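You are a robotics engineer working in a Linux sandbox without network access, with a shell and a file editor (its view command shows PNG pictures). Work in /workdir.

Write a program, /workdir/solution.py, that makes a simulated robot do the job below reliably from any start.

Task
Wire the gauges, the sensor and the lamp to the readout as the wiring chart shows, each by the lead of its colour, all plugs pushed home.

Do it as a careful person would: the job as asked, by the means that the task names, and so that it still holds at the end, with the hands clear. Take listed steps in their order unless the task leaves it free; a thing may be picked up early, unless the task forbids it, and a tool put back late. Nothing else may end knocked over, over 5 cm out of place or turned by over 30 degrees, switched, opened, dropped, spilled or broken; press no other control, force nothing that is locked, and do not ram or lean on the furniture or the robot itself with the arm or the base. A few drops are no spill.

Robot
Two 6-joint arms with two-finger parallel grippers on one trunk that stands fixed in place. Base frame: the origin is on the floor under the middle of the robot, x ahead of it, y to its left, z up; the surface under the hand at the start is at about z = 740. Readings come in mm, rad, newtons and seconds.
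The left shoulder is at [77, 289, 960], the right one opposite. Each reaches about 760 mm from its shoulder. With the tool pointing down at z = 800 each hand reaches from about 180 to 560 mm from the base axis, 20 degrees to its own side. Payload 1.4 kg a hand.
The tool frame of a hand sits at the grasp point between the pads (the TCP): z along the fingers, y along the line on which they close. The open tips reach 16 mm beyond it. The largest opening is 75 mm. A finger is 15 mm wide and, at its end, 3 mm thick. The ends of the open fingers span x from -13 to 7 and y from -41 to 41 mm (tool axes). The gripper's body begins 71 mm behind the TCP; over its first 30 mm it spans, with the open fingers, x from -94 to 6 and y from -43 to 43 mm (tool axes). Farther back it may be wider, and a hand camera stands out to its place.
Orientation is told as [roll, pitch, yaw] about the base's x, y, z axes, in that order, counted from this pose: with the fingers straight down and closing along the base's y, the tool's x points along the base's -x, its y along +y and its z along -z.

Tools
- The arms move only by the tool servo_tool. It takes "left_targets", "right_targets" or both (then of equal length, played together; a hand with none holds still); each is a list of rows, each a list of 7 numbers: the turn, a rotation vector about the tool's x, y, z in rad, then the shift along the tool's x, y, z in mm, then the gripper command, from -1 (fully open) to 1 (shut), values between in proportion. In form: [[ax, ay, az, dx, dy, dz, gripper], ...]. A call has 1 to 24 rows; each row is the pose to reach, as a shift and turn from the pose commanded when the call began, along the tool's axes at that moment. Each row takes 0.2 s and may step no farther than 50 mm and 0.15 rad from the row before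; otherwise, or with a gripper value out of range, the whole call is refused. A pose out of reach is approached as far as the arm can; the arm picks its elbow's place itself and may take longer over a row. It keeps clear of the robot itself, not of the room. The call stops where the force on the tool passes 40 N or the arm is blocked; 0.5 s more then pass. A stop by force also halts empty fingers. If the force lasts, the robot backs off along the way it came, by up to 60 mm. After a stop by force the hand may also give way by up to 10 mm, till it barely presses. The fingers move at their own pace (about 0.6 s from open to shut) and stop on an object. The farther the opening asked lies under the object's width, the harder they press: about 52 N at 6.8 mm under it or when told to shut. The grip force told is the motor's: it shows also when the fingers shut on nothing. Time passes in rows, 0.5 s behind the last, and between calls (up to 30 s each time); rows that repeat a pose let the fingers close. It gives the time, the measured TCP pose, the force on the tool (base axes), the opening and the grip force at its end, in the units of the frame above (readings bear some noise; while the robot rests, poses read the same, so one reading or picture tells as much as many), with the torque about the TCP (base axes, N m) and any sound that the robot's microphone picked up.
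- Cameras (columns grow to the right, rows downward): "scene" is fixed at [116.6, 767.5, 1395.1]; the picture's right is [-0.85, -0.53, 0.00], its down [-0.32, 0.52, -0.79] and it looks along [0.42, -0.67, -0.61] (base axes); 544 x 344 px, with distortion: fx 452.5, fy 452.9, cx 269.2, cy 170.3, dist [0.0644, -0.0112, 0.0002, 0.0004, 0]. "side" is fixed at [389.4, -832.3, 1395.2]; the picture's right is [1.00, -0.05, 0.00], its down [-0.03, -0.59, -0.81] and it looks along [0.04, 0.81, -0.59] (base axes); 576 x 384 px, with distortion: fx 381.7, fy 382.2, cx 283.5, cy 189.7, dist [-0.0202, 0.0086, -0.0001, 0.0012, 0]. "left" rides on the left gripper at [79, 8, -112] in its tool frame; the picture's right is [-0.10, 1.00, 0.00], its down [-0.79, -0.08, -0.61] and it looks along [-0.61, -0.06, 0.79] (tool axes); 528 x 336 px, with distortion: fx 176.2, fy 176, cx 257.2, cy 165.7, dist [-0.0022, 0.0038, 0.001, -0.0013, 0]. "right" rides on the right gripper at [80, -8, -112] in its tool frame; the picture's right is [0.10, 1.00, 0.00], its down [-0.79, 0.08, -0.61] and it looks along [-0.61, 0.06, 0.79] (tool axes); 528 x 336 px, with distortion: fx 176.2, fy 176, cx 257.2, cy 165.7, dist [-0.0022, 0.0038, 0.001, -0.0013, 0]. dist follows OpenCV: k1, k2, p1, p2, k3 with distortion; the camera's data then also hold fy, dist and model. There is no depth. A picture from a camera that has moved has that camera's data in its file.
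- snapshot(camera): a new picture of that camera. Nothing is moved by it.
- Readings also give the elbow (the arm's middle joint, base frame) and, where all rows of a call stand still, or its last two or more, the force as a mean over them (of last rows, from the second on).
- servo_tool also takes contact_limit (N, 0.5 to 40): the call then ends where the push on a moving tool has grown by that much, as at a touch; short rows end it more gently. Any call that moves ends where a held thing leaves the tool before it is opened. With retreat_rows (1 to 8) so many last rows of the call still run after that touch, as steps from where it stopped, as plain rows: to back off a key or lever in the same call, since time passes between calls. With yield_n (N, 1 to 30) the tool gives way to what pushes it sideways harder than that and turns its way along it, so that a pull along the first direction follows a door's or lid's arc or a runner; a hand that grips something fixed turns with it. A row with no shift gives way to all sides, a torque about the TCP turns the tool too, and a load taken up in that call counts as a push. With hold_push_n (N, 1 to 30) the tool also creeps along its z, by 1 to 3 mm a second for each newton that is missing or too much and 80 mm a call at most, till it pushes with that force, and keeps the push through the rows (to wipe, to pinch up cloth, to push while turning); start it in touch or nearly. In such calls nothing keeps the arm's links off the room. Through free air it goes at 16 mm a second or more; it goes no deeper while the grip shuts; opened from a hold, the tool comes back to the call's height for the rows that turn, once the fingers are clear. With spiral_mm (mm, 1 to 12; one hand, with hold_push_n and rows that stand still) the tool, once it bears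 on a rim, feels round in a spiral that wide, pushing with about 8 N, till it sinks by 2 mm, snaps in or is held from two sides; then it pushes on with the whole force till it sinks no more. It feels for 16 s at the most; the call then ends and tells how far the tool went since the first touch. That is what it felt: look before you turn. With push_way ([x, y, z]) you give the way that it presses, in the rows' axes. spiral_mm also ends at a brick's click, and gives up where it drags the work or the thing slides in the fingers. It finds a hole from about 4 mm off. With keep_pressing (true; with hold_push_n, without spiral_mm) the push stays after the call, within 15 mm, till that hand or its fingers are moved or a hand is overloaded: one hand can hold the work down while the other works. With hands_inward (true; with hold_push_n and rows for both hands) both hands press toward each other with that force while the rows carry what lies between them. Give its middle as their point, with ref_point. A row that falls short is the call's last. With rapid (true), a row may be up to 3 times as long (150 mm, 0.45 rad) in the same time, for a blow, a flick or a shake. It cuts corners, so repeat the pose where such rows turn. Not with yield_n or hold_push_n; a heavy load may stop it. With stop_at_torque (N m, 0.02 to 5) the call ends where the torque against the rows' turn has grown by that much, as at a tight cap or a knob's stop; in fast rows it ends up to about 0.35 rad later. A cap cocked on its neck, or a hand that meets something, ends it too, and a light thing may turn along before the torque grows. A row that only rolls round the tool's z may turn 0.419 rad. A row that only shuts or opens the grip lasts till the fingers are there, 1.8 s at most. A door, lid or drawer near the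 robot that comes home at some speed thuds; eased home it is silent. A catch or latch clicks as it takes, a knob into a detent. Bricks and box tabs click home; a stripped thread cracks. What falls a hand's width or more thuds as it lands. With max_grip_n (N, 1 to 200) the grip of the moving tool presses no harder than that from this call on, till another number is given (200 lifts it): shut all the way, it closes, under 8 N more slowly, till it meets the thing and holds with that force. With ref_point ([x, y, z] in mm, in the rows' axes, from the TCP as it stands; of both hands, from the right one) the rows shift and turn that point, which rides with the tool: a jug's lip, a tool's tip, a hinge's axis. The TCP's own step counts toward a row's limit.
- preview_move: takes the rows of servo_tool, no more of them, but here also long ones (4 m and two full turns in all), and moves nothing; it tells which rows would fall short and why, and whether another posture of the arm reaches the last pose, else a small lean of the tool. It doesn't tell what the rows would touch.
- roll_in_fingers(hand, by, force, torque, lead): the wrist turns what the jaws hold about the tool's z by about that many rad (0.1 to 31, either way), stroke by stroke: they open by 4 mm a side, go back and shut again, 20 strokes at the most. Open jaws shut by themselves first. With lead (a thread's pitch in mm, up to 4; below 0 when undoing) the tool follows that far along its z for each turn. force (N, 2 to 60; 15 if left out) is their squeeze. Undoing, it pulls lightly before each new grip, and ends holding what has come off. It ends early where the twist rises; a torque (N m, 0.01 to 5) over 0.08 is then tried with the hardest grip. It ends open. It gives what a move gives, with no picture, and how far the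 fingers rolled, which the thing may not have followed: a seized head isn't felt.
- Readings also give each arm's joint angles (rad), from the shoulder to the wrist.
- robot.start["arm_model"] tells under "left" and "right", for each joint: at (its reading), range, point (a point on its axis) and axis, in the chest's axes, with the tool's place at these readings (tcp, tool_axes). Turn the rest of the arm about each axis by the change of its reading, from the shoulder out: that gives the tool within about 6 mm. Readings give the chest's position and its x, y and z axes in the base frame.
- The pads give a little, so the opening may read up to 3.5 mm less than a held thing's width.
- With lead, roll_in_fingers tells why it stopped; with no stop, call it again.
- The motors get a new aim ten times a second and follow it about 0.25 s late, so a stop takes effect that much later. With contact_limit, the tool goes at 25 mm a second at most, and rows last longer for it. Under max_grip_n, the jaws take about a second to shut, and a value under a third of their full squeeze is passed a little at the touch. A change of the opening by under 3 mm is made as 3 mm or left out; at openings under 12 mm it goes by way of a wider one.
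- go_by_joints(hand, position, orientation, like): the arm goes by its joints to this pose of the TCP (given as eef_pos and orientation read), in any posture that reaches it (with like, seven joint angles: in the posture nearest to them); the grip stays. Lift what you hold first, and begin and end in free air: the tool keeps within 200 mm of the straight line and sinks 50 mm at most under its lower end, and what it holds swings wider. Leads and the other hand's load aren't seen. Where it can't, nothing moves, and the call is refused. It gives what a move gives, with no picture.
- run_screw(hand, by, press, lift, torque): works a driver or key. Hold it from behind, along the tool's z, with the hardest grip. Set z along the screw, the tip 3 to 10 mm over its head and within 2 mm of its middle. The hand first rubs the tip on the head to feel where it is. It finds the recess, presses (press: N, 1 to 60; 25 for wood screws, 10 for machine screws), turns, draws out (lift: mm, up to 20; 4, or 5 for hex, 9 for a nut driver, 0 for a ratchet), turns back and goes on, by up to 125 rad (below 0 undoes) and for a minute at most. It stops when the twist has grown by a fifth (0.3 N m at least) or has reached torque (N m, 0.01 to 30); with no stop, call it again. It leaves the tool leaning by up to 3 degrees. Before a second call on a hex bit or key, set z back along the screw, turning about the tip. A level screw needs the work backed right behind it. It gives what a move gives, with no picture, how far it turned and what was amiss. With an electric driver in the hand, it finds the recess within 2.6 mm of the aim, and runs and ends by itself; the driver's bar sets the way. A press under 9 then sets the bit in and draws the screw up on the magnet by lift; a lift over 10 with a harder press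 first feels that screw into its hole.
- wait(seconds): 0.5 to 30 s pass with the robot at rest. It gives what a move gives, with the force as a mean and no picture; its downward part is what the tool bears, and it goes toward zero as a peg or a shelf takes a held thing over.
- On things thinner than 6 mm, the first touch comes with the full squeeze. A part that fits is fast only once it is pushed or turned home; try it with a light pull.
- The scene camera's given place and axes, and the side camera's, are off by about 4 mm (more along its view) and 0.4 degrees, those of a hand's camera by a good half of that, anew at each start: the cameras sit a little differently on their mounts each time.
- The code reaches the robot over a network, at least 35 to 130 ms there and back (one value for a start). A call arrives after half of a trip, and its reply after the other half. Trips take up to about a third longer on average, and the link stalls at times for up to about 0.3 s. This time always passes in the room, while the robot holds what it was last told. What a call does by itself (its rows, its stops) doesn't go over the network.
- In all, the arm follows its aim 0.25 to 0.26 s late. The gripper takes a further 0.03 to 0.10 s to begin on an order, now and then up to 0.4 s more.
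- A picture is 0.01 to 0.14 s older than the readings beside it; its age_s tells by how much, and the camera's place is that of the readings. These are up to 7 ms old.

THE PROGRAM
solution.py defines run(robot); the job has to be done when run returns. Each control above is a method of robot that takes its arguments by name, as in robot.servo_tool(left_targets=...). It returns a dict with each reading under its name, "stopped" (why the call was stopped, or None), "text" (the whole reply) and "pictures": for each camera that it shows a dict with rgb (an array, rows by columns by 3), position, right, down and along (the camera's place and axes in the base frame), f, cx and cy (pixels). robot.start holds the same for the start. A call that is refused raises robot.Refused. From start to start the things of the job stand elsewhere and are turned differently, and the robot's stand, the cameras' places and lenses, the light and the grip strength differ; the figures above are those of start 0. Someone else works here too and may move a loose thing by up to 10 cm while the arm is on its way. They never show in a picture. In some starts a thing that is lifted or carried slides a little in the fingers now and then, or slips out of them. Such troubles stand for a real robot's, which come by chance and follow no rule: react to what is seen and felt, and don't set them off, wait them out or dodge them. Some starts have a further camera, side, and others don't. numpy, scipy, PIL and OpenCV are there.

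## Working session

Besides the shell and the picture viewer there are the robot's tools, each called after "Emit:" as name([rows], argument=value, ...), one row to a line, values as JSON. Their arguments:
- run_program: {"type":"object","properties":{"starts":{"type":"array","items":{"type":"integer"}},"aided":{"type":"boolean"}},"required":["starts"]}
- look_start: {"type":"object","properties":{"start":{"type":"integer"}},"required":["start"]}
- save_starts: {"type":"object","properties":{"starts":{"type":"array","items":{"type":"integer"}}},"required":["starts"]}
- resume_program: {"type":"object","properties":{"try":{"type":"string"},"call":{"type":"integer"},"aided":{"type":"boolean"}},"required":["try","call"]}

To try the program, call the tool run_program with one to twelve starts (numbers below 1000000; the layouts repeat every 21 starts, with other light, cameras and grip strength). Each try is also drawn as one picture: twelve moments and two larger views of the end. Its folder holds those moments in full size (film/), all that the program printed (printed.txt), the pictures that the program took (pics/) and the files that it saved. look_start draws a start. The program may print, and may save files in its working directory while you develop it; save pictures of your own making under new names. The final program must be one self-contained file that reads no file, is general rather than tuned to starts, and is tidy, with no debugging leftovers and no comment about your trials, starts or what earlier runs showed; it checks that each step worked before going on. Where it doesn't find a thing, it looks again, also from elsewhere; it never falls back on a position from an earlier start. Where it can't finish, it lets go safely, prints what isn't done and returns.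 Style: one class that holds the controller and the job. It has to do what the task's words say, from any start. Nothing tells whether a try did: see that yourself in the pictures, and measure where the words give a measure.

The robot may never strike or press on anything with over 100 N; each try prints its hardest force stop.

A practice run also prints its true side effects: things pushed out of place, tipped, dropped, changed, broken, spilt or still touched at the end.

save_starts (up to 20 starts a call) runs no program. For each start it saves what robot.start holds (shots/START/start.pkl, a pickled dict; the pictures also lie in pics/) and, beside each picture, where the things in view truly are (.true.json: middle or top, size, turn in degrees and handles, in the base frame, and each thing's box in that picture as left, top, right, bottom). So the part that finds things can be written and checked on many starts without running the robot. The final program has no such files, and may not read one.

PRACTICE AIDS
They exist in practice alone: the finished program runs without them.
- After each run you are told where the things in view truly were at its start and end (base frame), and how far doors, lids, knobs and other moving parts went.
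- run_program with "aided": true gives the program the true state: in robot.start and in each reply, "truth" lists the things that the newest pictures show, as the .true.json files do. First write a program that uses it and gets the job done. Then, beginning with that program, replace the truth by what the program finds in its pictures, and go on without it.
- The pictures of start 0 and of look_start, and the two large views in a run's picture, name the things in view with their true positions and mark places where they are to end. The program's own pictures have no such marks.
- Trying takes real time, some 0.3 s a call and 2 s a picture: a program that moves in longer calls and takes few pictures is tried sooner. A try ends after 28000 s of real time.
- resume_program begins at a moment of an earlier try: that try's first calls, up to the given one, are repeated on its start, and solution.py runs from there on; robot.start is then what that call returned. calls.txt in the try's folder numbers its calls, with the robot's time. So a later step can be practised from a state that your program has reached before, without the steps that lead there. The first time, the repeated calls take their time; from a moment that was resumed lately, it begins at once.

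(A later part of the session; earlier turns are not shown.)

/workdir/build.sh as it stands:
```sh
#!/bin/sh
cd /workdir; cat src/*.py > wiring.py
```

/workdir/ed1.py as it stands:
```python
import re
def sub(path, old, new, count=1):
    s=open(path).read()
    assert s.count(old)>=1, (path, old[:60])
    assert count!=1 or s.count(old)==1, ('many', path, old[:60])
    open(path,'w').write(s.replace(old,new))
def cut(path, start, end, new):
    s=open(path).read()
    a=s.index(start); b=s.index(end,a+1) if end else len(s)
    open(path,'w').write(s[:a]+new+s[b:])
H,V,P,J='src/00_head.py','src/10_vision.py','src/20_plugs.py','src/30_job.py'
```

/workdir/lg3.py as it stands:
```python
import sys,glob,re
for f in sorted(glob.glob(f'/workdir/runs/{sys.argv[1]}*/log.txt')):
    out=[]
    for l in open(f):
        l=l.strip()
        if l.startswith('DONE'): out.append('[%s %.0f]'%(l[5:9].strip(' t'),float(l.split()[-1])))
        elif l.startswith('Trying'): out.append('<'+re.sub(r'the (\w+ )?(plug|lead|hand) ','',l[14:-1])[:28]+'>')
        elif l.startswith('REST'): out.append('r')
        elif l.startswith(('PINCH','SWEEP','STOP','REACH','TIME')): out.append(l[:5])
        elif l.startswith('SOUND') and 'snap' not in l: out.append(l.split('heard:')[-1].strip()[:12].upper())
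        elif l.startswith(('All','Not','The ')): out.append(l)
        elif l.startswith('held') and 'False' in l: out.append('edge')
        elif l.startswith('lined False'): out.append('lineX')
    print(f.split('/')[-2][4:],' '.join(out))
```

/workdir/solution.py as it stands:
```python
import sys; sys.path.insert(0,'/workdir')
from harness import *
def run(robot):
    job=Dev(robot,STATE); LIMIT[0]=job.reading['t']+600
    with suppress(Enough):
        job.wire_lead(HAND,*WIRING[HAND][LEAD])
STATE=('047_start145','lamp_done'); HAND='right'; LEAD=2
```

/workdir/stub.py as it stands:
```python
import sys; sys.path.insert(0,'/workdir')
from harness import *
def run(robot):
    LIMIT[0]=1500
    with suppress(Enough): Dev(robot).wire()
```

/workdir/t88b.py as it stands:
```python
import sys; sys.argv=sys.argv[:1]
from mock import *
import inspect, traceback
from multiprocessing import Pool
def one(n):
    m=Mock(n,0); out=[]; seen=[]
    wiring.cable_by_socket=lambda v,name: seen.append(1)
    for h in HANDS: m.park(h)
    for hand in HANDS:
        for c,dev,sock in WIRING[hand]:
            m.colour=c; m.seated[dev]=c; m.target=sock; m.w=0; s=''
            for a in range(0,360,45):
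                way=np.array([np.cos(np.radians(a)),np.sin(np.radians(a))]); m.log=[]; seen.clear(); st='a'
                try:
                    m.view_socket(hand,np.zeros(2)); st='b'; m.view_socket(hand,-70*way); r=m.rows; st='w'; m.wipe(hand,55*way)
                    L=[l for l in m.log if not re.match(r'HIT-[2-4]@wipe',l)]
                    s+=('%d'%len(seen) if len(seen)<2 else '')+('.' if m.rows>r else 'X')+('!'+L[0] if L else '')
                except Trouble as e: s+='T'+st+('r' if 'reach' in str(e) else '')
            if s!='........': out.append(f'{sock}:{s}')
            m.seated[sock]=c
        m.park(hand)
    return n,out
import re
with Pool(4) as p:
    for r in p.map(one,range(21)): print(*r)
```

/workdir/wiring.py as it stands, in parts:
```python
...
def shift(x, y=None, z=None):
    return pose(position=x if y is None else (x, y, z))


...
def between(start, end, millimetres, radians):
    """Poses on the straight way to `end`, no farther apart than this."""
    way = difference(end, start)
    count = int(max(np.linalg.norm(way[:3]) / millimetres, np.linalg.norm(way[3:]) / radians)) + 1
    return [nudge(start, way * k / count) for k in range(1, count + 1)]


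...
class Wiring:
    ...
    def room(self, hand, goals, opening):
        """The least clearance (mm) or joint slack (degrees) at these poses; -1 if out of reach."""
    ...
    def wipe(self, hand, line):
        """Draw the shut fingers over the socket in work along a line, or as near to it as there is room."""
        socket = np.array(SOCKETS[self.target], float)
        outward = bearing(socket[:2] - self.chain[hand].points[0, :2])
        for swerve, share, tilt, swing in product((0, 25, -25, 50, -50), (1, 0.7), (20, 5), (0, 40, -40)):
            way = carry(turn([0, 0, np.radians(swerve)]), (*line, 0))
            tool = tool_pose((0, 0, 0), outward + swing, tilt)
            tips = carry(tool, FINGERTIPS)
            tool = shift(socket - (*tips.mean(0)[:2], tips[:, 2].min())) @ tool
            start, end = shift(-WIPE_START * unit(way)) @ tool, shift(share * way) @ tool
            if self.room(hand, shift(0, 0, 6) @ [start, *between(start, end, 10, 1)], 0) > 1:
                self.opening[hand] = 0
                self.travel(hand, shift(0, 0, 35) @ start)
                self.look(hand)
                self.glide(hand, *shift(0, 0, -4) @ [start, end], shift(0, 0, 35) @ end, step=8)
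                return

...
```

```bash
cd /workdir && python3 - <<'E'
from ed1 import *
sub(J,'''            if self.room(hand, shift(0, 0, 6) @ [start, *between(start, end, 10, 1)], 0) > 1:
''','''            stroke = [start, *between(start, end, 10, 1)]
            if all(self.room(hand, shift(0, 0, height) @ stroke, 6) > 2 for height in (7, 35)):
''')
E
sh build.sh; sed -i 's/HIT-\[2-4\]@wipe/HIT-[2-6]@wipe/' t88b.py; time python3 t88b.py; sed -i 's/LIMIT\[0\]=1500/LIMIT[0]=2400/' stub.py; cp stub.py solution.py
```

```text
0 []
1 []
2 []
3 []
4 []
5 []
6 []
7 []
8 []
9 []
10 []
11 []
12 ['1:.X...X.X']
13 []
14 []
15 []
16 []
17 ['1:.X.....X']
18 ['1:.X.....X']
19 []
20 []
real	2m17.055s
user	4m28.803s
sys	0m0.460s
```

Emit:
run_program(starts=[151,153,157,159,160,163,167,154,166,149,164,165], aided=true)

```text
start 151: the program ran to its end; ended at 811 s after 596 calls; force stops 0; side effects: none; picture: runs/048_start151/film.png
truly, at the start (base frame, mm): yellow lead middle [326.0, 310.0, 743.0]; yellow plug middle [393.0, 218.0, 748.0], turned 102.0 degrees; yellow plug middle [316.0, 197.0, 748.0], turned 120.0 degrees; red lead middle [540.0, 377.0, 743.0]; red plug middle [616.0, 293.0, 748.0], turned 107.0 degrees; red plug middle [541.0, 264.0, 748.0], turned 126.0 degrees; blue lead middle [445.0, -472.0, 746.0]; blue plug middle [508.0, -379.0, 748.0], turned 88.0 degrees; blue plug middle [430.0, -360.0, 748.0], turned 40.0 degrees; black lead middle [510.0, -560.0, 743.0]; black plug middle [561.0, -461.0, 748.0], turned 84.0 degrees; black plug middle [482.0, -453.0, 748.0], turned 77.0 degrees; orange lead middle [418.0, -318.0, 743.0]; orange plug middle [486.0, -221.0, 748.0], turned 48.0 degrees; orange plug middle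 [408.0, -240.0, 748.0], turned 180.0 degrees
truly, at the end (base frame, mm): yellow lead middle [421.0, 19.0, 781.0]; yellow plug middle [382.0, -30.0, 795.0], turned 69.0 degrees; yellow plug middle [502.0, 135.0, 774.0], turned -15.0 degrees; red lead middle [422.0, -81.0, 786.0]; red plug middle [382.0, -70.0, 795.0], turned 60.0 degrees; red plug middle [502.0, 0.0, 774.0], turned -99.0 degrees; blue lead middle [389.0, -90.0, 831.0]; blue plug middle [382.0, 10.0, 795.0], turned -25.0 degrees; blue plug middle [502.0, -125.0, 774.0], turned -90.0 degrees; black lead middle [396.0, -124.0, 798.0]; black plug middle [382.0, -110.0, 797.0], turned 89.0 degrees; black plug middle [500.0, -219.0, 774.0], turned 85.0 degrees; orange lead middle [448.0, -193.0, 797.0]; orange plug middle [382.0, -150.0, 797.0], turned 84.0 degrees; orange plug middle [500.0, -305.0, 774.0], turned 125.0 degrees

start 153: the program ran to its end; ended at 836 s after 588 calls; force stops 0; side effects: none; picture: runs/048_start153/film.png
truly, at the start (base frame, mm): yellow lead middle [417.0, 258.0, 743.0]; yellow plug middle [501.0, 182.0, 748.0], turned 114.0 degrees; yellow plug middle [430.0, 145.0, 748.0], turned 132.0 degrees; red lead middle [669.0, 422.0, 743.0]; red plug middle [678.0, 308.0, 748.0], turned 69.0 degrees; red plug middle [601.0, 331.0, 748.0], turned 89.0 degrees; blue lead middle [436.0, -402.0, 745.0]; blue plug middle [488.0, -296.0, 748.0], turned -96.0 degrees; blue plug middle [400.0, -296.0, 748.0], turned -49.0 degrees; black lead middle [641.0, -517.0, 743.0]; black plug middle [655.0, -407.0, 748.0], turned 102.0 degrees; black plug middle [578.0, -426.0, 748.0], turned 96.0 degrees; orange lead middle [510.0, -349.0, 743.0]; orange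 plug middle [518.0, -233.0, 748.0], turned 86.0 degrees; orange plug middle [439.0, -267.0, 748.0], turned 112.0 degrees; rod blank carton middle [260.0, 810.0, 1122.0], turned -2.0 degrees
truly, at the end (base frame, mm): yellow lead middle [471.0, 70.0, 780.0]; yellow plug middle [432.0, 20.0, 795.0], turned 80.0 degrees; yellow plug middle [552.0, 185.0, 774.0], turned 103.0 degrees; red lead middle [479.0, -30.0, 785.0]; red plug middle [432.0, -20.0, 795.0], turned 60.0 degrees; red plug middle [552.0, 50.0, 774.0], turned -123.0 degrees; blue lead middle [434.0, -36.0, 823.0]; blue plug middle [432.0, 60.0, 795.0], turned -25.0 degrees; blue plug middle [552.0, -75.0, 774.0], turned -115.0 degrees; black lead middle [447.0, -76.0, 793.0]; black plug middle [432.0, -61.0, 798.0], turned 95.0 degrees; black plug middle [550.0, -170.0, 774.0], turned 115.0 degrees; orange lead middle [467.0, -142.0, 793.0]; orange plug middle [432.0, -100.0, 797.0], turned 90.0 degrees; orange plug middle [550.0, -255.0, 774.0], turned 102.0 degrees

start 157: the program ran to its end; ended at 945 s after 667 calls; force stops 0; side effects: none; picture: runs/048_start157/film.png
truly, at the start (base frame, mm): yellow lead middle [295.0, 254.0, 743.0]; yellow plug middle [391.0, 193.0, 748.0], turned 124.0 degrees; yellow plug middle [327.0, 145.0, 748.0], turned 139.0 degrees; red lead middle [475.0, 346.0, 743.0]; red plug middle [562.0, 273.0, 748.0], turned 115.0 degrees; red plug middle [492.0, 233.0, 748.0], turned 134.0 degrees; blue lead middle [476.0, -522.0, 743.0]; blue plug middle [488.0, -409.0, 748.0], turned 112.0 degrees; blue plug middle [410.0, -429.0, 748.0], turned 128.0 degrees; black lead middle [678.0, -503.0, 743.0]; black plug middle [674.0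, -391.0, 748.0], turned 111.0 degrees; black plug middle [601.0, -422.0, 748.0], turned 105.0 degrees; orange lead middle [363.0, -371.0, 743.0]; orange plug middle [395.0, -262.0, 748.0], turned 96.0 degrees; orange plug middle [315.0, -274.0, 748.0], turned 101.0 degrees
truly, at the end (base frame, mm): yellow lead middle [425.0, 18.0, 783.0]; yellow plug middle [382.0, -30.0, 795.0], turned 70.0 degrees; yellow plug middle [502.0, 135.0, 774.0], turned -57.0 degrees; red lead middle [433.0, -79.0, 785.0]; red plug middle [382.0, -70.0, 795.0], turned 65.0 degrees; red plug middle [502.0, 0.0, 774.0], turned -106.0 degrees; blue lead middle [384.0, -85.0, 825.0]; blue plug middle [382.0, 10.0, 795.0], turned -25.0 degrees; blue plug middle [502.0, -125.0, 774.0], turned 98.0 degrees; black lead middle [401.0, -129.0, 796.0]; black plug middle [382.0, -112.0, 798.0], turned 90.0 degrees; black plug middle [500.0, -220.0, 774.0], turned 62.0 degrees; orange lead middle [437.0, -192.0, 796.0]; orange plug middle [382.0, -150.0, 797.0], turned 80.0 degrees; orange plug middle [500.0, -305.0, 774.0], turned -160.0 degrees

start 159: the program ran to its end; ended at 1079 s after 765 calls; force stops 0; side effects: none; picture: runs/048_start159/film.png
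truly, at the start (base frame, mm): yellow lead middle [451.0, 397.0, 743.0]; yellow plug middle [434.0, 284.0, 748.0], turned 57.0 degrees; yellow plug middle [364.0, 323.0, 748.0], turned 75.0 degrees; red lead middle [580.0, 548.0, 743.0]; red plug middle [550.0, 438.0, 748.0], turned 50.0 degrees; red plug middle [485.0, 485.0, 748.0], turned 69.0 degrees; blue lead middle [463.0, -386.0, 743.0]; blue plug middle [501.0, -279.0, 748.0], turned 99.0 degrees; blue plug middle [421.0, -281.0, 748.0], turned 96.0 degrees; black lead middle [632.0, -384.0, 743.0]; black plug middle [641.0, -273.0, 748.0], turned 105.0 degrees; black plug middle [564.0, -296.0, 748.0], turned 99.0 degrees; orange lead middle [413.0, -259.0, 743.0]; orange plug middle [463.0, -160.0, 748.0], turned 87.0 degrees; orange plug middle [384.0, -152.0, 748.0], turned 87.0 degrees
truly, at the end (base frame, mm): yellow lead middle [445.0, 185.0, 832.0]; yellow plug middle [382.0, 120.0, 795.0], turned 90.0 degrees; yellow plug middle [502.0, 285.0, 774.0], turned 90.0 degrees; red lead middle [425.0, 65.0, 781.0]; red plug middle [382.0, 80.0, 795.0], turned 84.0 degrees; red plug middle [502.0, 150.0, 774.0], turned -98.0 degrees; blue lead middle [393.0, 65.0, 838.0]; blue plug middle [382.0, 160.0, 795.0], turned -11.0 degrees; blue plug middle [502.0, 25.0, 774.0], turned 124.0 degrees; black lead middle [418.0, 31.0, 790.0]; black plug middle [382.0, 40.0, 797.0], turned 111.0 degrees; black plug middle [500.0, -69.0, 774.0], turned -28.0 degrees; orange lead middle [429.0, -40.0, 793.0]; orange plug middle [382.0, 0.0, 797.0], turned 100.0 degrees; orange plug middle [500.0, -154.0, 774.0], turned 114.0 degrees

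start 160: the program ran to its end; ended at 860 s after 645 calls; force stops 0; side effects: none; picture: runs/048_start160/film.png
truly, at the start (base frame, mm): yellow lead middle [393.0, 276.0, 744.0]; yellow plug middle [429.0, 165.0, 748.0], turned 86.0 degrees; yellow plug middle [350.0, 176.0, 748.0], turned 115.0 degrees; red lead middle [467.0, 376.0, 743.0]; red plug middle [528.0, 280.0, 748.0], turned 91.0 degrees; red plug middle [450.0, 264.0, 748.0], turned 119.0 degrees; blue lead middle [454.0, -475.0, 743.0]; blue plug middle [482.0, -365.0, 748.0], turned 104.0 degrees; blue plug middle [402.0, -374.0, 748.0], turned 102.0 degrees; black lead middle [550.0, -526.0, 743.0]; black plug middle [609.0, -432.0, 748.0], turned 77.0 degrees; black plug middle [531.0, -417.0, 748.0], turned 71.0 degrees; orange lead middle [469.0, -332.0, 743.0]; orange plug middle [470.0, -221.0, 748.0], turned 113.0 degrees; orange plug middle [395.0, -249.0, 748.0], turned 113.0 degrees
truly, at the end (base frame, mm): yellow lead middle [477.0, 18.0, 783.0]; yellow plug middle [432.0, -30.0, 795.0], turned 75.0 degrees; yellow plug middle [552.0, 135.0, 774.0], turned 115.0 degrees; red lead middle [471.0, -83.0, 786.0]; red plug middle [432.0, -70.0, 795.0], turned 61.0 degrees; red plug middle [552.0, 0.0, 774.0], turned 148.0 degrees; blue lead middle [439.0, -91.0, 828.0]; blue plug middle [432.0, 10.0, 795.0], turned -30.0 degrees; blue plug middle [552.0, -125.0, 774.0], turned -91.0 degrees; black lead middle [447.0, -125.0, 799.0]; black plug middle [432.0, -110.0, 797.0], turned 90.0 degrees; black plug middle [550.0, -220.0, 774.0], turned -147.0 degrees; orange lead middle [481.0, -191.0, 793.0]; orange plug middle [432.0, -150.0, 797.0], turned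 85.0 degrees; orange plug middle [550.0, -305.0, 774.0], turned -154.0 degrees

start 163: the program ran to its end; ended at 1027 s after 718 calls; force stops 0; side effects: none; picture: runs/048_start163/film.png
truly, at the start (base frame, mm): yellow lead middle [466.0, 271.0, 743.0]; yellow plug middle [474.0, 157.0, 748.0], turned 70.0 degrees; yellow plug middle [398.0, 180.0, 748.0], turned 88.0 degrees; red lead middle [611.0, 462.0, 743.0]; red plug middle [608.0, 348.0, 748.0], turned 63.0 degrees; red plug middle [534.0, 378.0, 748.0], turned 83.0 degrees; blue lead middle [505.0, -447.0, 743.0]; blue plug middle [560.0, -347.0, 748.0], turned -91.0 degrees; blue plug middle [480.0, -336.0, 748.0], turned 70.0 degrees; black lead middle [559.0, -545.0, 744.0]; black plug middle [609.0, -439.0, 748.0], turned -76.0 degrees; black plug middle [514.0, -444.0, 749.0], turned -90.0 degrees; orange lead middle [475.0, -279.0, 743.0]; orange plug middle [512.0, -168.0, 748.0], turned 63.0 degrees; orange plug middle [443.0, -209.0, 748.0], turned -152.0 degrees
truly, at the end (base frame, mm): yellow lead middle [465.0, 69.0, 786.0]; yellow plug middle [432.0, 20.0, 795.0], turned 79.0 degrees; yellow plug middle [552.0, 185.0, 774.0], turned -103.0 degrees; red lead middle [474.0, 53.0, 791.0]; red plug middle [432.0, -20.0, 795.0], turned -127.0 degrees; red plug middle [552.0, 50.0, 774.0], turned 90.0 degrees; blue lead middle [433.0, -35.0, 824.0]; blue plug middle [432.0, 60.0, 795.0], turned -25.0 degrees; blue plug middle [552.0, -75.0, 774.0], turned 92.0 degrees; black lead middle [471.0, -69.0, 783.0]; black plug middle [432.0, -60.0, 797.0], turned 99.0 degrees; black plug middle [549.0, -169.0, 774.0], turned 35.0 degrees; orange lead middle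 [498.0, -143.0, 799.0]; orange plug middle [432.0, -100.0, 797.0], turned 90.0 degrees; orange plug middle [549.0, -255.0, 773.0], turned 15.0 degrees

start 167: the program ran to its end; ended at 1059 s after 760 calls; force stops 0; side effects: none; picture: runs/048_start167/film.png
truly, at the start (base frame, mm): yellow lead middle [297.0, 331.0, 743.0]; yellow plug middle [379.0, 253.0, 748.0], turned 113.0 degrees; yellow plug middle [307.0, 218.0, 748.0], turned 131.0 degrees; red lead middle [631.0, 457.0, 743.0]; red plug middle [634.0, 344.0, 748.0], turned 66.0 degrees; red plug middle [559.0, 370.0, 748.0], turned 86.0 degrees; blue lead middle [362.0, -295.0, 745.0]; blue plug middle [428.0, -210.0, 748.0], turned 171.0 degrees; blue plug middle [359.0, -177.0, 748.0], turned 149.0 degrees; black lead middle [717.0, -359.0, 743.0]; black plug middle [726.0, -248.0, 748.0], turned 104.0 degrees; black plug middle [649.0, -271.0, 748.0], turned 99.0 degrees; orange lead middle [347.0, -281.0, 743.0]; orange plug middle [387.0, -177.0, 748.0], turned 92.0 degrees; orange plug middle [307.0, -177.0, 748.0], turned 90.0 degrees; rod blank carton middle [210.0, 860.0, 1122.0], turned -2.0 degrees
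truly, at the end (base frame, mm): yellow lead middle [421.0, 119.0, 780.0]; yellow plug middle [382.0, 70.0, 795.0], turned 85.0 degrees; yellow plug middle [502.0, 235.0, 774.0], turned 88.0 degrees; red lead middle [453.0, 40.0, 831.0]; red plug middle [502.0, 100.0, 774.0], turned -90.0 degrees; red plug middle [382.0, 30.0, 795.0], turned -120.0 degrees; blue lead middle [384.0, 15.0, 827.0]; blue plug middle [382.0, 110.0, 795.0], turned -15.0 degrees; blue plug middle [502.0, -25.0, 774.0], turned 171.0 degrees; black lead middle [396.0, -27.0, 793.0]; black plug middle [382.0, -10.0, 797.0], turned 105.0 degrees; black plug middle [500.0, -120.0, 774.0], turned 86.0 degrees; orange lead middle [422.0, -93.0, 780.0]; orange plug middle [382.0, -50.0, 797.0], turned 100.0 degrees; orange plug middle [500.0, -205.0, 774.0], turned 108.0 degrees

start 154: the program ran to its end; ended at 857 s after 587 calls; force stops 0; side effects: none; picture: runs/048_start154/film.png
truly, at the start (base frame, mm): yellow lead middle [360.0, 313.0, 744.0]; yellow plug middle [370.0, 198.0, 748.0], turned 62.0 degrees; yellow plug middle [295.0, 225.0, 748.0], turned 102.0 degrees; red lead middle [438.0, 428.0, 743.0]; red plug middle [497.0, 331.0, 748.0], turned 89.0 degrees; red plug middle [418.0, 316.0, 748.0], turned 120.0 degrees; blue lead middle [485.0, -488.0, 743.0]; blue plug middle [511.0, -377.0, 748.0], turned 105.0 degrees; blue plug middle [432.0, -388.0, 748.0], turned 103.0 degrees; black lead middle [587.0, -451.0, 743.0]; black plug middle [627.0, -347.0, 748.0], turned 86.0 degrees; black plug middle [547.0, -347.0, 748.0], turned 82.0 degrees; orange lead middle [353.0, -345.0, 743.0]; orange plug middle [373.0, -236.0, 748.0], turned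 103.0 degrees; orange plug middle [294.0, -251.0, 748.0], turned 103.0 degrees
truly, at the end (base frame, mm): yellow lead middle [427.0, 67.0, 784.0]; yellow plug middle [382.0, 20.0, 795.0], turned 75.0 degrees; yellow plug middle [502.0, 185.0, 774.0], turned 43.0 degrees; red lead middle [424.0, -32.0, 785.0]; red plug middle [382.0, -20.0, 795.0], turned 60.0 degrees; red plug middle [502.0, 50.0, 774.0], turned -99.0 degrees; blue lead middle [391.0, -40.0, 833.0]; blue plug middle [382.0, 60.0, 795.0], turned -25.0 degrees; blue plug middle [502.0, -75.0, 774.0], turned -132.0 degrees; black lead middle [397.0, -77.0, 797.0]; black plug middle [382.0, -61.0, 797.0], turned 95.0 degrees; black plug middle [499.0, -170.0, 775.0], turned -179.0 degrees; orange lead middle [431.0, -139.0, 793.0]; orange plug middle [382.0, -100.0, 797.0], turned 89.0 degrees; orange plug middle [499.0, -254.0, 774.0], turned -36.0 degrees

start 166: the program ran to its end; ended at 910 s after 669 calls; force stops 0; side effects: none; picture: runs/048_start166/film.png
truly, at the start (base frame, mm): yellow lead middle [296.0, 216.0, 743.0]; yellow plug middle [384.0, 145.0, 748.0], turned 117.0 degrees; yellow plug middle [316.0, 104.0, 748.0], turned 135.0 degrees; red lead middle [490.0, 340.0, 743.0]; red plug middle [538.0, 237.0, 748.0], turned 90.0 degrees; red plug middle [458.0, 231.0, 748.0], turned 109.0 degrees; blue lead middle [359.0, -573.0, 743.0]; blue plug middle [442.0, -496.0, 748.0], turned 71.0 degrees; blue plug middle [371.0, -460.0, 748.0], turned 68.0 degrees; black lead middle [597.0, -558.0, 743.0]; black plug middle [614.0, -448.0, 748.0], turned 100.0 degrees; black plug middle [536.0, -465.0, 748.0], turned 94.0 degrees; orange lead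 middle [281.0, -443.0, 743.0]; orange plug middle [322.0, -340.0, 748.0], turned 92.0 degrees; orange plug middle [242.0, -339.0, 748.0], turned 92.0 degrees
truly, at the end (base frame, mm): yellow lead middle [369.0, -33.0, 785.0]; yellow plug middle [332.0, -80.0, 795.0], turned 45.0 degrees; yellow plug middle [452.0, 85.0, 774.0], turned 76.0 degrees; red lead middle [373.0, -131.0, 785.0]; red plug middle [332.0, -120.0, 795.0], turned 61.0 degrees; red plug middle [452.0, -50.0, 774.0], turned -102.0 degrees; blue lead middle [340.0, -134.0, 837.0]; blue plug middle [332.0, -40.0, 795.0], turned -40.0 degrees; blue plug middle [452.0, -175.0, 774.0], turned -164.0 degrees; black lead middle [344.0, -175.0, 796.0]; black plug middle [332.0, -160.0, 797.0], turned 85.0 degrees; black plug middle [449.0, -269.0, 774.0], turned 145.0 degrees; orange lead middle [382.0, -241.0, 794.0]; orange plug middle [332.0, -200.0, 797.0], turned 80.0 degrees; orange plug middle [450.0, -355.0, 774.0], turned -91.0 degrees

start 149: the program ran to its end; ended at 1022 s after 747 calls; force stops 1, the hardest at 40 N; side effects: none; picture: runs/048_start149/film.png
truly, at the start (base frame, mm): yellow lead middle [360.0, 190.0, 743.0]; yellow plug middle [402.0, 85.0, 748.0], turned 88.0 degrees; yellow plug middle [322.0, 83.0, 748.0], turned 106.0 degrees; red lead middle [560.0, 359.0, 743.0]; red plug middle [559.0, 246.0, 748.0], turned 64.0 degrees; red plug middle [485.0, 275.0, 748.0], turned 84.0 degrees; blue lead middle [417.0, -540.0, 743.0]; blue plug middle [437.0, -428.0, 748.0], turned 85.0 degrees; blue plug middle [358.0, -442.0, 748.0], turned 105.0 degrees; black lead middle [534.0, -554.0, 743.0]; black plug middle [618.0, -481.0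, 748.0], turned 60.0 degrees; black plug middle [548.0, -444.0, 748.0], turned 54.0 degrees; orange lead middle [453.0, -364.0, 744.0]; orange plug middle [414.0, -268.0, 748.0], turned 175.0 degrees; orange plug middle [350.0, -317.0, 748.0], turned 125.0 degrees
truly, at the end (base frame, mm): yellow lead middle [421.0, -31.0, 781.0]; yellow plug middle [382.0, -80.0, 795.0], turned 65.0 degrees; yellow plug middle [502.0, 85.0, 774.0], turned 48.0 degrees; red lead middle [424.0, -133.0, 789.0]; red plug middle [382.0, -120.0, 795.0], turned 65.0 degrees; red plug middle [502.0, -50.0, 774.0], turned -105.0 degrees; blue lead middle [381.0, -141.0, 814.0]; blue plug middle [382.0, -40.0, 795.0], turned -30.0 degrees; blue plug middle [502.0, -175.0, 774.0], turned -90.0 degrees; black lead middle [400.0, -179.0, 796.0]; black plug middle [382.0, -161.0, 798.0], turned 80.0 degrees; black plug middle [499.0, -270.0, 775.0], turned 167.0 degrees; orange lead middle [405.0, -240.0, 795.0]; orange plug middle [382.0, -201.0, 798.0], turned 70.0 degrees; orange plug middle [500.0, -354.0, 774.0], turned -101.0 degrees

start 164: the program ran to its end; ended at 864 s after 599 calls; force stops 0; side effects: none; picture: runs/048_start164/film.png
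truly, at the start (base frame, mm): yellow lead middle [388.0, 409.0, 743.0]; yellow plug middle [419.0, 299.0, 748.0], turned 82.0 degrees; yellow plug middle [339.0, 306.0, 748.0], turned 100.0 degrees; red lead middle [659.0, 507.0, 743.0]; red plug middle [631.0, 397.0, 748.0], turned 50.0 degrees; red plug middle [565.0, 443.0, 748.0], turned 70.0 degrees; blue lead middle [419.0, -319.0, 743.0]; blue plug middle [425.0, -206.0, 748.0], turned 115.0 degrees; blue plug middle [348.0, -231.0, 748.0], turned 113.0 degrees; black lead middle [719.0, -253.0, 743.0]; black plug middle [748.0, -145.0, 748.0], turned 94.0 degrees; black plug middle [669.0, -154.0, 748.0], turned 88.0 degrees; orange lead middle [420.0, -194.0, 743.0]; orange plug middle [449.0, -87.0, 748.0], turned 98.0 degrees; orange plug middle [370.0, -95.0, 748.0], turned 98.0 degrees; end mill pack middle [342.0, -830.0, 758.0], turned -86.0 degrees
truly, at the end (base frame, mm): yellow lead middle [425.0, 169.0, 782.0]; yellow plug middle [382.0, 120.0, 795.0], turned 96.0 degrees; yellow plug middle [502.0, 285.0, 774.0], turned -102.0 degrees; red lead middle [425.0, 65.0, 784.0]; red plug middle [382.0, 80.0, 795.0], turned 85.0 degrees; red plug middle [502.0, 150.0, 774.0], turned 107.0 degrees; blue lead middle [395.0, 64.0, 840.0]; blue plug middle [382.0, 160.0, 795.0], turned -11.0 degrees; blue plug middle [502.0, 25.0, 774.0], turned -167.0 degrees; black lead middle [393.0, 24.0, 797.0]; black plug middle [382.0, 40.0, 797.0], turned 110.0 degrees; black plug middle [500.0, -70.0, 774.0], turned 146.0 degrees; orange lead middle [431.0, -40.0, 794.0]; orange plug middle [382.0, 0.0, 797.0], turned 100.0 degrees; orange plug middle [500.0, -155.0, 774.0], turned -170.0 degrees

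start 165: the program ran to its end; ended at 776 s after 553 calls; force stops 0; side effects: none; picture: runs/048_start165/film.png
truly, at the start (base frame, mm): yellow lead middle [382.0, 359.0, 743.0]; yellow plug middle [412.0, 249.0, 748.0], turned 81.0 degrees; yellow plug middle [332.0, 257.0, 748.0], turned 99.0 degrees; red lead middle [536.0, 511.0, 743.0]; red plug middle [581.0, 407.0, 748.0], turned 88.0 degrees; red plug middle [501.0, 404.0, 748.0], turned 108.0 degrees; blue lead middle [442.0, -365.0, 743.0]; blue plug middle [488.0, -262.0, 748.0], turned 94.0 degrees; blue plug middle [408.0, -257.0, 748.0], turned 80.0 degrees; black lead middle [625.0, -310.0, 743.0]; black plug middle [717.0, -249.0, 748.0], turned 53.0 degrees; black plug middle [652.0, -203.0, 748.0], turned 47.0 degrees; orange lead middle [403.0, -197.0, 743.0]; orange plug middle [477.0, -105.0, 748.0], turned 100.0 degrees; orange plug middle [397.0, -107.0, 748.0], turned 158.0 degrees; end mill pack middle [342.0, -830.0, 758.0], turned -86.0 degrees
truly, at the end (base frame, mm): yellow lead middle [425.0, 169.0, 782.0]; yellow plug middle [382.0, 120.0, 795.0], turned 89.0 degrees; yellow plug middle [502.0, 285.0, 774.0], turned 101.0 degrees; red lead middle [422.0, 68.0, 786.0]; red plug middle [382.0, 80.0, 795.0], turned 86.0 degrees; red plug middle [502.0, 150.0, 774.0], turned 123.0 degrees; blue lead middle [388.0, 60.0, 827.0]; blue plug middle [382.0, 160.0, 795.0], turned -7.0 degrees; blue plug middle [502.0, 25.0, 774.0], turned -88.0 degrees; black lead middle [403.0, 22.0, 809.0]; black plug middle [382.0, 40.0, 797.0], turned 110.0 degrees; black plug middle [500.0, -70.0, 774.0], turned 1.0 degrees; orange lead middle [443.0, -42.0,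 796.0]; orange plug middle [382.0, 0.0, 797.0], turned 105.0 degrees; orange plug middle [500.0, -155.0, 774.0], turned 137.0 degrees
```

```bash
cd /workdir; cp -r src src_048; python3 lg3.py 048; grep -H -E "WIPE|peep.*\[|NONE|STOP" runs/048*/log.txt | sed 's/runs.048_start//'; cat t85.py | head -20
```

```text
start149 [micr 78] [3 142] [heig 212] [2 278] [sens 356] <there is no room for at sock> r POP SWEEP [TRIG 520] [ring 590] [1 664] r [lamp 782] POP SWEEP STOP  SWEEP [OUT 990] All plugs are home.
start151 [micr 90] [3 156] [heig 224] [2 290] <sits badly in the fingers> r [sens 418] [TRIG 483] [ring 556] [1 631] [lamp 709] [OUT 778] All plugs are home.
start153 r [micr 111] [3 178] [heig 250] [2 319] r [sens 440] [TRIG 507] [ring 580] [1 656] [lamp 732] [OUT 802] All plugs are home.
start154 <sits badly in the fingers> r [micr 140] [3 210] [heig 286] [2 359] [sens 436] [TRIG 505] [ring 579] [1 658] lineX [lamp 753] [OUT 824] All plugs are home.
start157 [micr 92] [3 160] [heig 232] [2 301] PINCH r [sens 418] <is not where it was> <sits badly in the fingers> r POP SWEEP [TRIG 606] [ring 683] [1 762] [lamp 842] [OUT 912] All plugs are home.
start159 r <there is no room round the r> [micr 123] [3 189] r <there is no room round the y> [heig 305] r [2 414] [sens 490] <the fingers missed the black> <sits badly in the fingers> r <sits badly in the fingers> r [TRIG 721] [ring 795] [1 886] [lamp 965] [OUT 1046] All plugs are home.
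start160 STOP  [micr 180] [3 246] [heig 319] [2 387] [sens 464] [TRIG 531] [ring 603] [1 678] [lamp 755] [OUT 826] All plugs are home.
start163 r [micr 131] r r r THUD [3 312] [heig 386] POP SWEEP [2 521] [sens 593] r [TRIG 691] [ring 767] [1 841] [lamp 922] [OUT 992] All plugs are home.
start164 r [micr 125] [3 192] [heig 265] [2 339] PINCH r [sens 469] [TRIG 536] [ring 609] [1 685] [lamp 762] [OUT 832] All plugs are home.
start165 [micr 85] [3 153] [heig 228] [2 298] [sens 375] [TRIG 443] [ring 511] [1 598] [lamp 675] [OUT 743] All plugs are home.
start166 [micr 82] [3 154] [heig 224] STOP  STOP  SWEEP [2 328] r [sens 436] POP SWEEP [TRIG 546] [ring 621] [1 692] [lamp 808] [OUT 878] All plugs are home.
start167 r <is not where it was> r [micr 165] r r r r [3 361] [heig 436] [2 505] PINCH r [sens 614] SWEEP [TRIG 724] [ring 809] [1 882] [lamp 960] [OUT 1027] All plugs are home.
149/log.txt:   STOP 664 stopped in row 3 (right hand): the force on the tool passed its limit at 40 N (the readings are from after the stop); the commanded pose is now the measured one
160/log.txt:   STOP 108 stopped in row 5 (left hand): the arm was blocked; the commanded pose is now the measured one
163/log.txt:  peep 50 2 [0.22, 0.98]
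163/log.txt:  peep 51 2 [0.71, -0.71]
163/log.txt:  WIPE [12. 54.] calls 4
166/log.txt:   STOP 216 stopped in row 4 (left hand): the arm was blocked (forearm on something outside); the commanded pose is now the measured one
166/log.txt:   STOP 218 stopped in row 5 (left hand): the arm was blocked; the commanded pose is now the measured one
import sys,glob,re,numpy as np,collections
D=collections.defaultdict(list)
for r in sys.argv[1:]:
  for f in sorted(glob.glob(f'runs/{r}*/log.txt')):
    L=[l.strip() for l in open(f)]; name=None; seq=[]
    for i,l in enumerate(L):
        if l.startswith('socket'): name=l.split()[1][:4]; seq=[]
        m=re.match(r'press (-?\d+) \[(.*?)\] F \[(.*?)\] (\w+)(?: true \[(.*?)\] (\d+))?',l)
        if m:
            F,p,ft,sn,tr,ti=m.groups(); seq.append((int(F),float(p.split()[2]),sn=='True',[float(x) for x in tr.split()] if tr else [np.nan]*3,int(ti or -1)))
        if l.startswith('DONE') and len(seq)>3:
            pin=10 if name in('sens','lamp','TRIG','OUT') else 14
            W=[m for x in L for m in [re.match(r'WATCH \d+ (.*?) \[(.*?)\] (\d+)',x)] if m and m[1][:4]==name]
            w=[float(x) for x in W[-1][2].split()] if W else [np.nan]*3
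            D[name].append(([s[3][2]-pin for s in seq[-3:]]+[w[2]],int(W[-1][3]) if W else -1,f[5:17],[round(s[1]-pin,1) for s in seq[-3:]]))
            seq=[]
for n,R in D.items():
    A=np.array([r[0] for r in R]); print(n,len(R),np.nanmean(A,0).round(2),'min',np.nanmin(A,0), 'tilts',sorted(collections.Counter(r[1] for r in R).items()))
    if n in('1','2','3','TRIG','OUT'):
        for r in R:
```

```bash
cd /workdir && grep -n -B32 -A12 "STOP 108" runs/048_start160/log.txt | cut -c1-170; echo ------; grep -n -B22 -A40 "STOP 216" runs/048_start166/log.txt | cut -c1-170
```

```text
5-  survey 3 0.96 [ 47. 335.] h-84; 0.96 [124. 352.] h-84;
6-  PICK [ 47. 335.] h-84 (40, 0) t 13.1
7-  look 4 left call 12 backing 71 corr [-0.3 -0.7  0.1] [ 0.8 -0.7 -0.4] 
8-  look 5 left call 15 backing 52 corr [-0.5 -0.1  0.2] [-0.1 -0.1 -0. ] 
9-  look 6 left call 18 backing 44 corr [-0.1  0.4  0.2] [0.1 0.  0. ] 
10-  look 7 left call 21 backing 55 corr [-0.6  0.9  0.7] [ 0.1 -0.2 -0.1] 
11-  closed roll -2 pitch -0 bend 39
12-  grip w 15.1
13-  held 7 True w 15.1 [-5.3 17.7] a-50 T-e [-2.2 -0.   3.5] tilt 86/90
14-  landing [ 90. 340.]
15-MARK micrometer_held call 27 t 40.5 look 7
16-  socket micrometer heading -0 lean 0
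17-  look 8 left call 30 backing 240 corr [-2.8  0.9 -0.9] [ 0.2  0.3 -0.1] T-e [-1.2  0.5  4.9] tilt 86/90
18-  check 8 clear 4.8 w 15.1 [-7.9 16. ] a-45 T-e [1.4 0.5 4.1] tilt 86/86
19-  look 9 left call 33 backing 214 corr [-0.4 -0.2  0.3] [0.1 0.1 0. ] T-e [1.1 0.4 3.7] tilt 90/89
20-  check 9 clear 5.3 w 15.1 [-5.3 17.8] a-59 T-e [-0.6  0.4  4.6] tilt 90/77
21-  press 6 [ 2.8  9.9 -3.7] F [ 1.  0. -8.] False true [2. 9. 1.] 75
22-  lined True [-7.6 21.2] a-59 T-e [-0.9  2.6  2.2] tilt 75/89
23-  press 6 [ 0.4  0.7 -0.1] F [ 2.  1. -8.] False true [-2.  0.  1.] 76
24-  press 6 [3.2 0.1 0. ] F [-0. -1. -4.] False true [2. 0. 1.] 76
25-  press 6 [-1.4  1.5 -0.5] F [ 2.  0. -7.] False true [-3.  1.  1.] 76
26-  press 6 [ 4.4  3.8 -0.1] F [-2.  0. -7.] False true [2. 3. 1.] 76
27-  press 6 [-1.3 -2.  -0.4] F [ 1. -0. -6.] False true [-3. -3.  1.] 76
28-  press 6 [ 0.8  4.  -0. ] F [ 1.  3. -9.] False true [-1.  3.  1.] 76
29-  press 6 [ 2.7 -1.4 -0.1] F [ 2.  2. -6.] False true [ 1. -2.  1.] 76
30-  press 6 [7.2 1.9 0.1] F [-1. -2. -5.] False true [6. 1. 1.] 76
31-  press 6 [-5.2  1.3  3. ] F [-2. -1. -5.] False true [-7.  0.  3.] 76
32-  press 10 [-3.6  1.6  3.1] F [  3.   1. -11.] False true [-6.  0.  5.] 77
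33-  press 14 [-2.6  2.2  3.6] F [  1.   2. -16.] False true [-6.  0.  5.] 77
34-  press 18 [-2.   2.4  3.5] F [  2.   1. -20.] False true [-6.  0.  5.] 76
35-  press 22 [-1.3  3.   3.4] F [  2.  -1. -20.] False true [-6.  0.  5.] 77
36-  press 26 [-1.   3.8  3.4] F [  5.   1. -25.] False true [-6.  1.  6.] 77
37:   STOP 108 stopped in row 5 (left hand): the arm was blocked; the commanded pose is now the measured one
38-  press 30 [-5.3  0.7  6.7] F [ 3.  1. -3.] False true [-7.  0.  6.] 74
39-  press 6 [-4.7  2.3  5.9] F [  2.  -0. -10.] False true [-6.  0.  6.] 77
40-  press -6 [  3.9   7.2 -11.1] F [ 0.  2. -3.] False true [  1.   7. -12.] 73
41-MARK micrometer_held113 call 113 t 126.9 look 9
42-  socket micrometer heading -0 lean 0
43-  look 10 left call 116 backing 248 corr [ 0.9  2.3 -0.3] [0.1 0.  0.3] T-e [-1.7  0.1  0.8] tilt 77/89
44-  check 10 clear 6.8 w 15.1 [-10.2  19.5] a-46 T-e [ 1.   0.1 -0.3] tilt 77/77
45-  look 11 left call 119 backing 170 corr [ 1.4  2.4 -0.5] [0.  0.1 0.3] T-e [ 0.6  0.1 -0.8] tilt 89/89
46-  check 11 clear 5.4 w 14.8 [-10.   19.6] a-45 T-e [ 0.4  0.1 -0.7] tilt 89/89
47-  press 6 [ 1.1 10.6  1.8] F [-1.  0. -8.] False true [0. 7. 0.] 91
48-  lined True [-9. 18.] a-45 T-e [0.4 0.3 1.3] tilt 91/90
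49-  press 6 [ 0.3  0.5 -0.3] F [-1. -1. -6.] False true [ 1. -3.  0.] 91
------
105-  survey 28 0.95 [ 84. 361.] h36;
106-  PICK [ 84. 361.] h36 (47, 0) t 233.5
107-  look 29 left call 178 backing 27 corr [-1.3 -0.8  1.3] [-0.2  0.2  0.2] 
108-  look 30 left call 181 backing 28 corr [ 1.2 -2.3 -0.6] [ 0.1 -0.2  0.1] 
109-  look 31 left call 184 backing 34 corr [-1.1 -0.4  0.1] [-0.1 -0.2  0.3] 
110-  look 32 left call 187 backing 38 corr [-0.2  0.  -0.2] [-0.1 -0.1  0.2] 
111-  closed roll 0 pitch 1 bend -51
112-  grip w 15.1
113-  held 32 True w 15.1 [-3.  17.3] a-42 T-e [0.  1.  1.5] tilt 90/90
114-MARK 2_held call 189 t 250.8 look 32
115-  socket 2 heading 45 lean 0
116-  look 33 left call 192 backing 253 corr [ 1.8  0.5 -0.4] [-0.2 -0.1  0.1] T-e [-0.7 -0.   0.4] tilt 2/1
117-  look 34 left call 195 backing 276 corr [-1.  -1.1  0.1] [-0.  -0.1 -0.2] T-e [-1.3  0.1 -0.4] tilt 1/0
118-  check 34 clear 12.2 w 15.1 [-4.5 16.4] a-44 T-e [ 0.4  0.1 -0.8] tilt 1/2
119-  look 35 left call 198 backing 275 corr [-0.4 -0.1 -0.1] [-0.  -0.1  0.1] T-e [ 0.7 -0.4  0. ] tilt 1/0
120-  check 35 clear 11.7 w 15.1 [-4.3 16.5] a-44 T-e [ 0.5 -0.4  0.1] tilt 1/1
121-  press 6 [0.4 8.1 2.4] F [-2. -2. -8.] False true [-1.  8.  1.] 0
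122-  lined True [-3.  14.4] a-44 T-e [-2.2 -0.3  2.6] tilt 0/0
123-  press 6 [-0.6  0.   7.1] F [ 1. -0. -5.] False true [ 0. -0.  8.] 0
124-  press 10 [-0.2 -0.6  9.1] F [ -1.  -1. -11.] False true [ 0. -0. 11.] 0
125-  press 14 [ 1.1 -0.3 10.4] F [ -0.   1. -15.] False true [ 0. -0. 12.] 1
126-  press 18 [ 1.2 -0.5 11.6] F [ -1.   0. -18.] False true [ 0. -0. 13.] 1
127:   STOP 216 stopped in row 4 (left hand): the arm was blocked (forearm on something outside); the commanded pose is now the measured one
128-  press 22 [ 1.4  0.5 11.1] F [-2.  0. -4.] False true [-1.  0. 13.] 3
129-  press 6 [ 1.3  0.3 11.7] F [ 0.  1. -8.] False true [ 0. -0. 12.] 1
130-   STOP 218 stopped in row 5 (left hand): the arm was blocked; the commanded pose is now the measured one
131-  press -6 [0.3 0.9 4. ] F [1. 1. 2.] False true [-1.  0.  6.] 2
132-  press -5.0 [ 5.9 -2.4 -8.4] F [ 1.  2. -1.] False true [ 5. -2. -7.] 3
133-  SWEEP (array([ 0, 50]),)
134-  look 36 left call 224 backing 277 corr [ 1.9  1.4 -0.2] [-0.1 -0.1  0.3] T-e [1.2 0.3 1.8] tilt 1/1
135-  check 36 clear 11.2 w 15.1 [-2.6 14.6] a-43 T-e [0.8 0.3 1.9] tilt 1/1
136-  look 37 left call 227 backing 273 corr [0.1 0.3 0.3] [-0.   0.1 -0. ] T-e [0.1 0.3 2.5] tilt 0/0
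137-  check 37 clear 11.3 w 15.1 [-3.  14.4] a-42 T-e [0.5 0.3 2.4] tilt 0/1
138-  press 6 [-0.5  9.1 -0.2] F [-1. -1. -6.] False true [ 1. 10.  1.] 1
139-  lined True [-3.  14.6] a-42 T-e [2.3 0.3 2.6] tilt 1/0
140-  press 6 [-0.3  0.1  7.9] F [-0.  2. -6.] False true [ 1. -0.  9.] 1
141-  press 10 [ 0.8 -0.2  9.7] F [-1.  2. -9.] False true [ 1. -0. 11.] 1
142-   SOUND 242 heard: snap
143-  press 14 [ 0.3 -0.3 13.6] F [  0.   0. -13.] True true [ 1. -0. 15.] 1
144-  press 20 [ 2.3 -0.2 13.9] F [ -2.   1. -21.] False true [ 1. -0. 15.] 0
145-  press 6 [ 0.8 -0.2 14.1] F [-1.  3. -8.] False true [ 1. -0. 15.] 1
146-  press 20 [ 1.4 -0.6 14. ] F [ -1.  -0. -22.] False true [ 1. -0. 15.] 1
147-  press 0 [ 1.3 -0.2 13.3] F [-3.  2. -4.] False true [ 1. -0. 15.] 1
148-  WATCH 246 2 [-0.  0.  1.] 1 ['wire_lead', 'wire']
149-MARK 2_done call 248 t 328.0 look 37
150-DONE 2 t 328.0
151-MARK fetch249 call 249 t 331.5 look 37
152-  look 38 right call 252 backing 170 corr [-2.8  0.5 -1. ] [-0.3  0.   0. ] 
153-  survey 38
154-  look 39 right call 255 backing 99 corr [-1.  -0.5  0.2] [-0.8  0.2 -0.2] 
155-  survey 39 0.90 [ 232. -344.] h105; 0.79 [ 310. -327.] h90;
156-  PICK [ 232. -344.] h105 (35, -45) t 340.1
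157-  look 40 right call 258 backing 68 corr [-4.6 -2.  -0.9] [-0.6 -0.1 -0.1] 
158-  look 41 right call 261 backing 39 corr [0.8 0.2 0.4] [-0.1  0.   0.2] 
159-  look 42 right call 264 backing 33 corr [0.6 0.3 0.5] [-0.1  0.1  0.1] 
160-  look 43 right call 267 backing 35 corr [ 0.4 -0.2  0.3] [-0.1 -0.   0.1] 
161-  closed roll -0 pitch -1 bend -44
162-  grip w 15.1
163-  held 43 True w 15.1 [-3.2 15. ] a-56 T-e [ 2.   0.8 14.5] tilt 91/89
164-  REST [ 120. -295.] h-32
165-  landing [  90. -485.]
166-  look 44 right call 277 backing 93 corr [-3.4  1.1  1.5] [ 0.3 -0.2  0.1] T-e [ 0.   0.1 10.2] tilt 90/90
167-MARK fetch280 call 280 t 376.4 look 44
```

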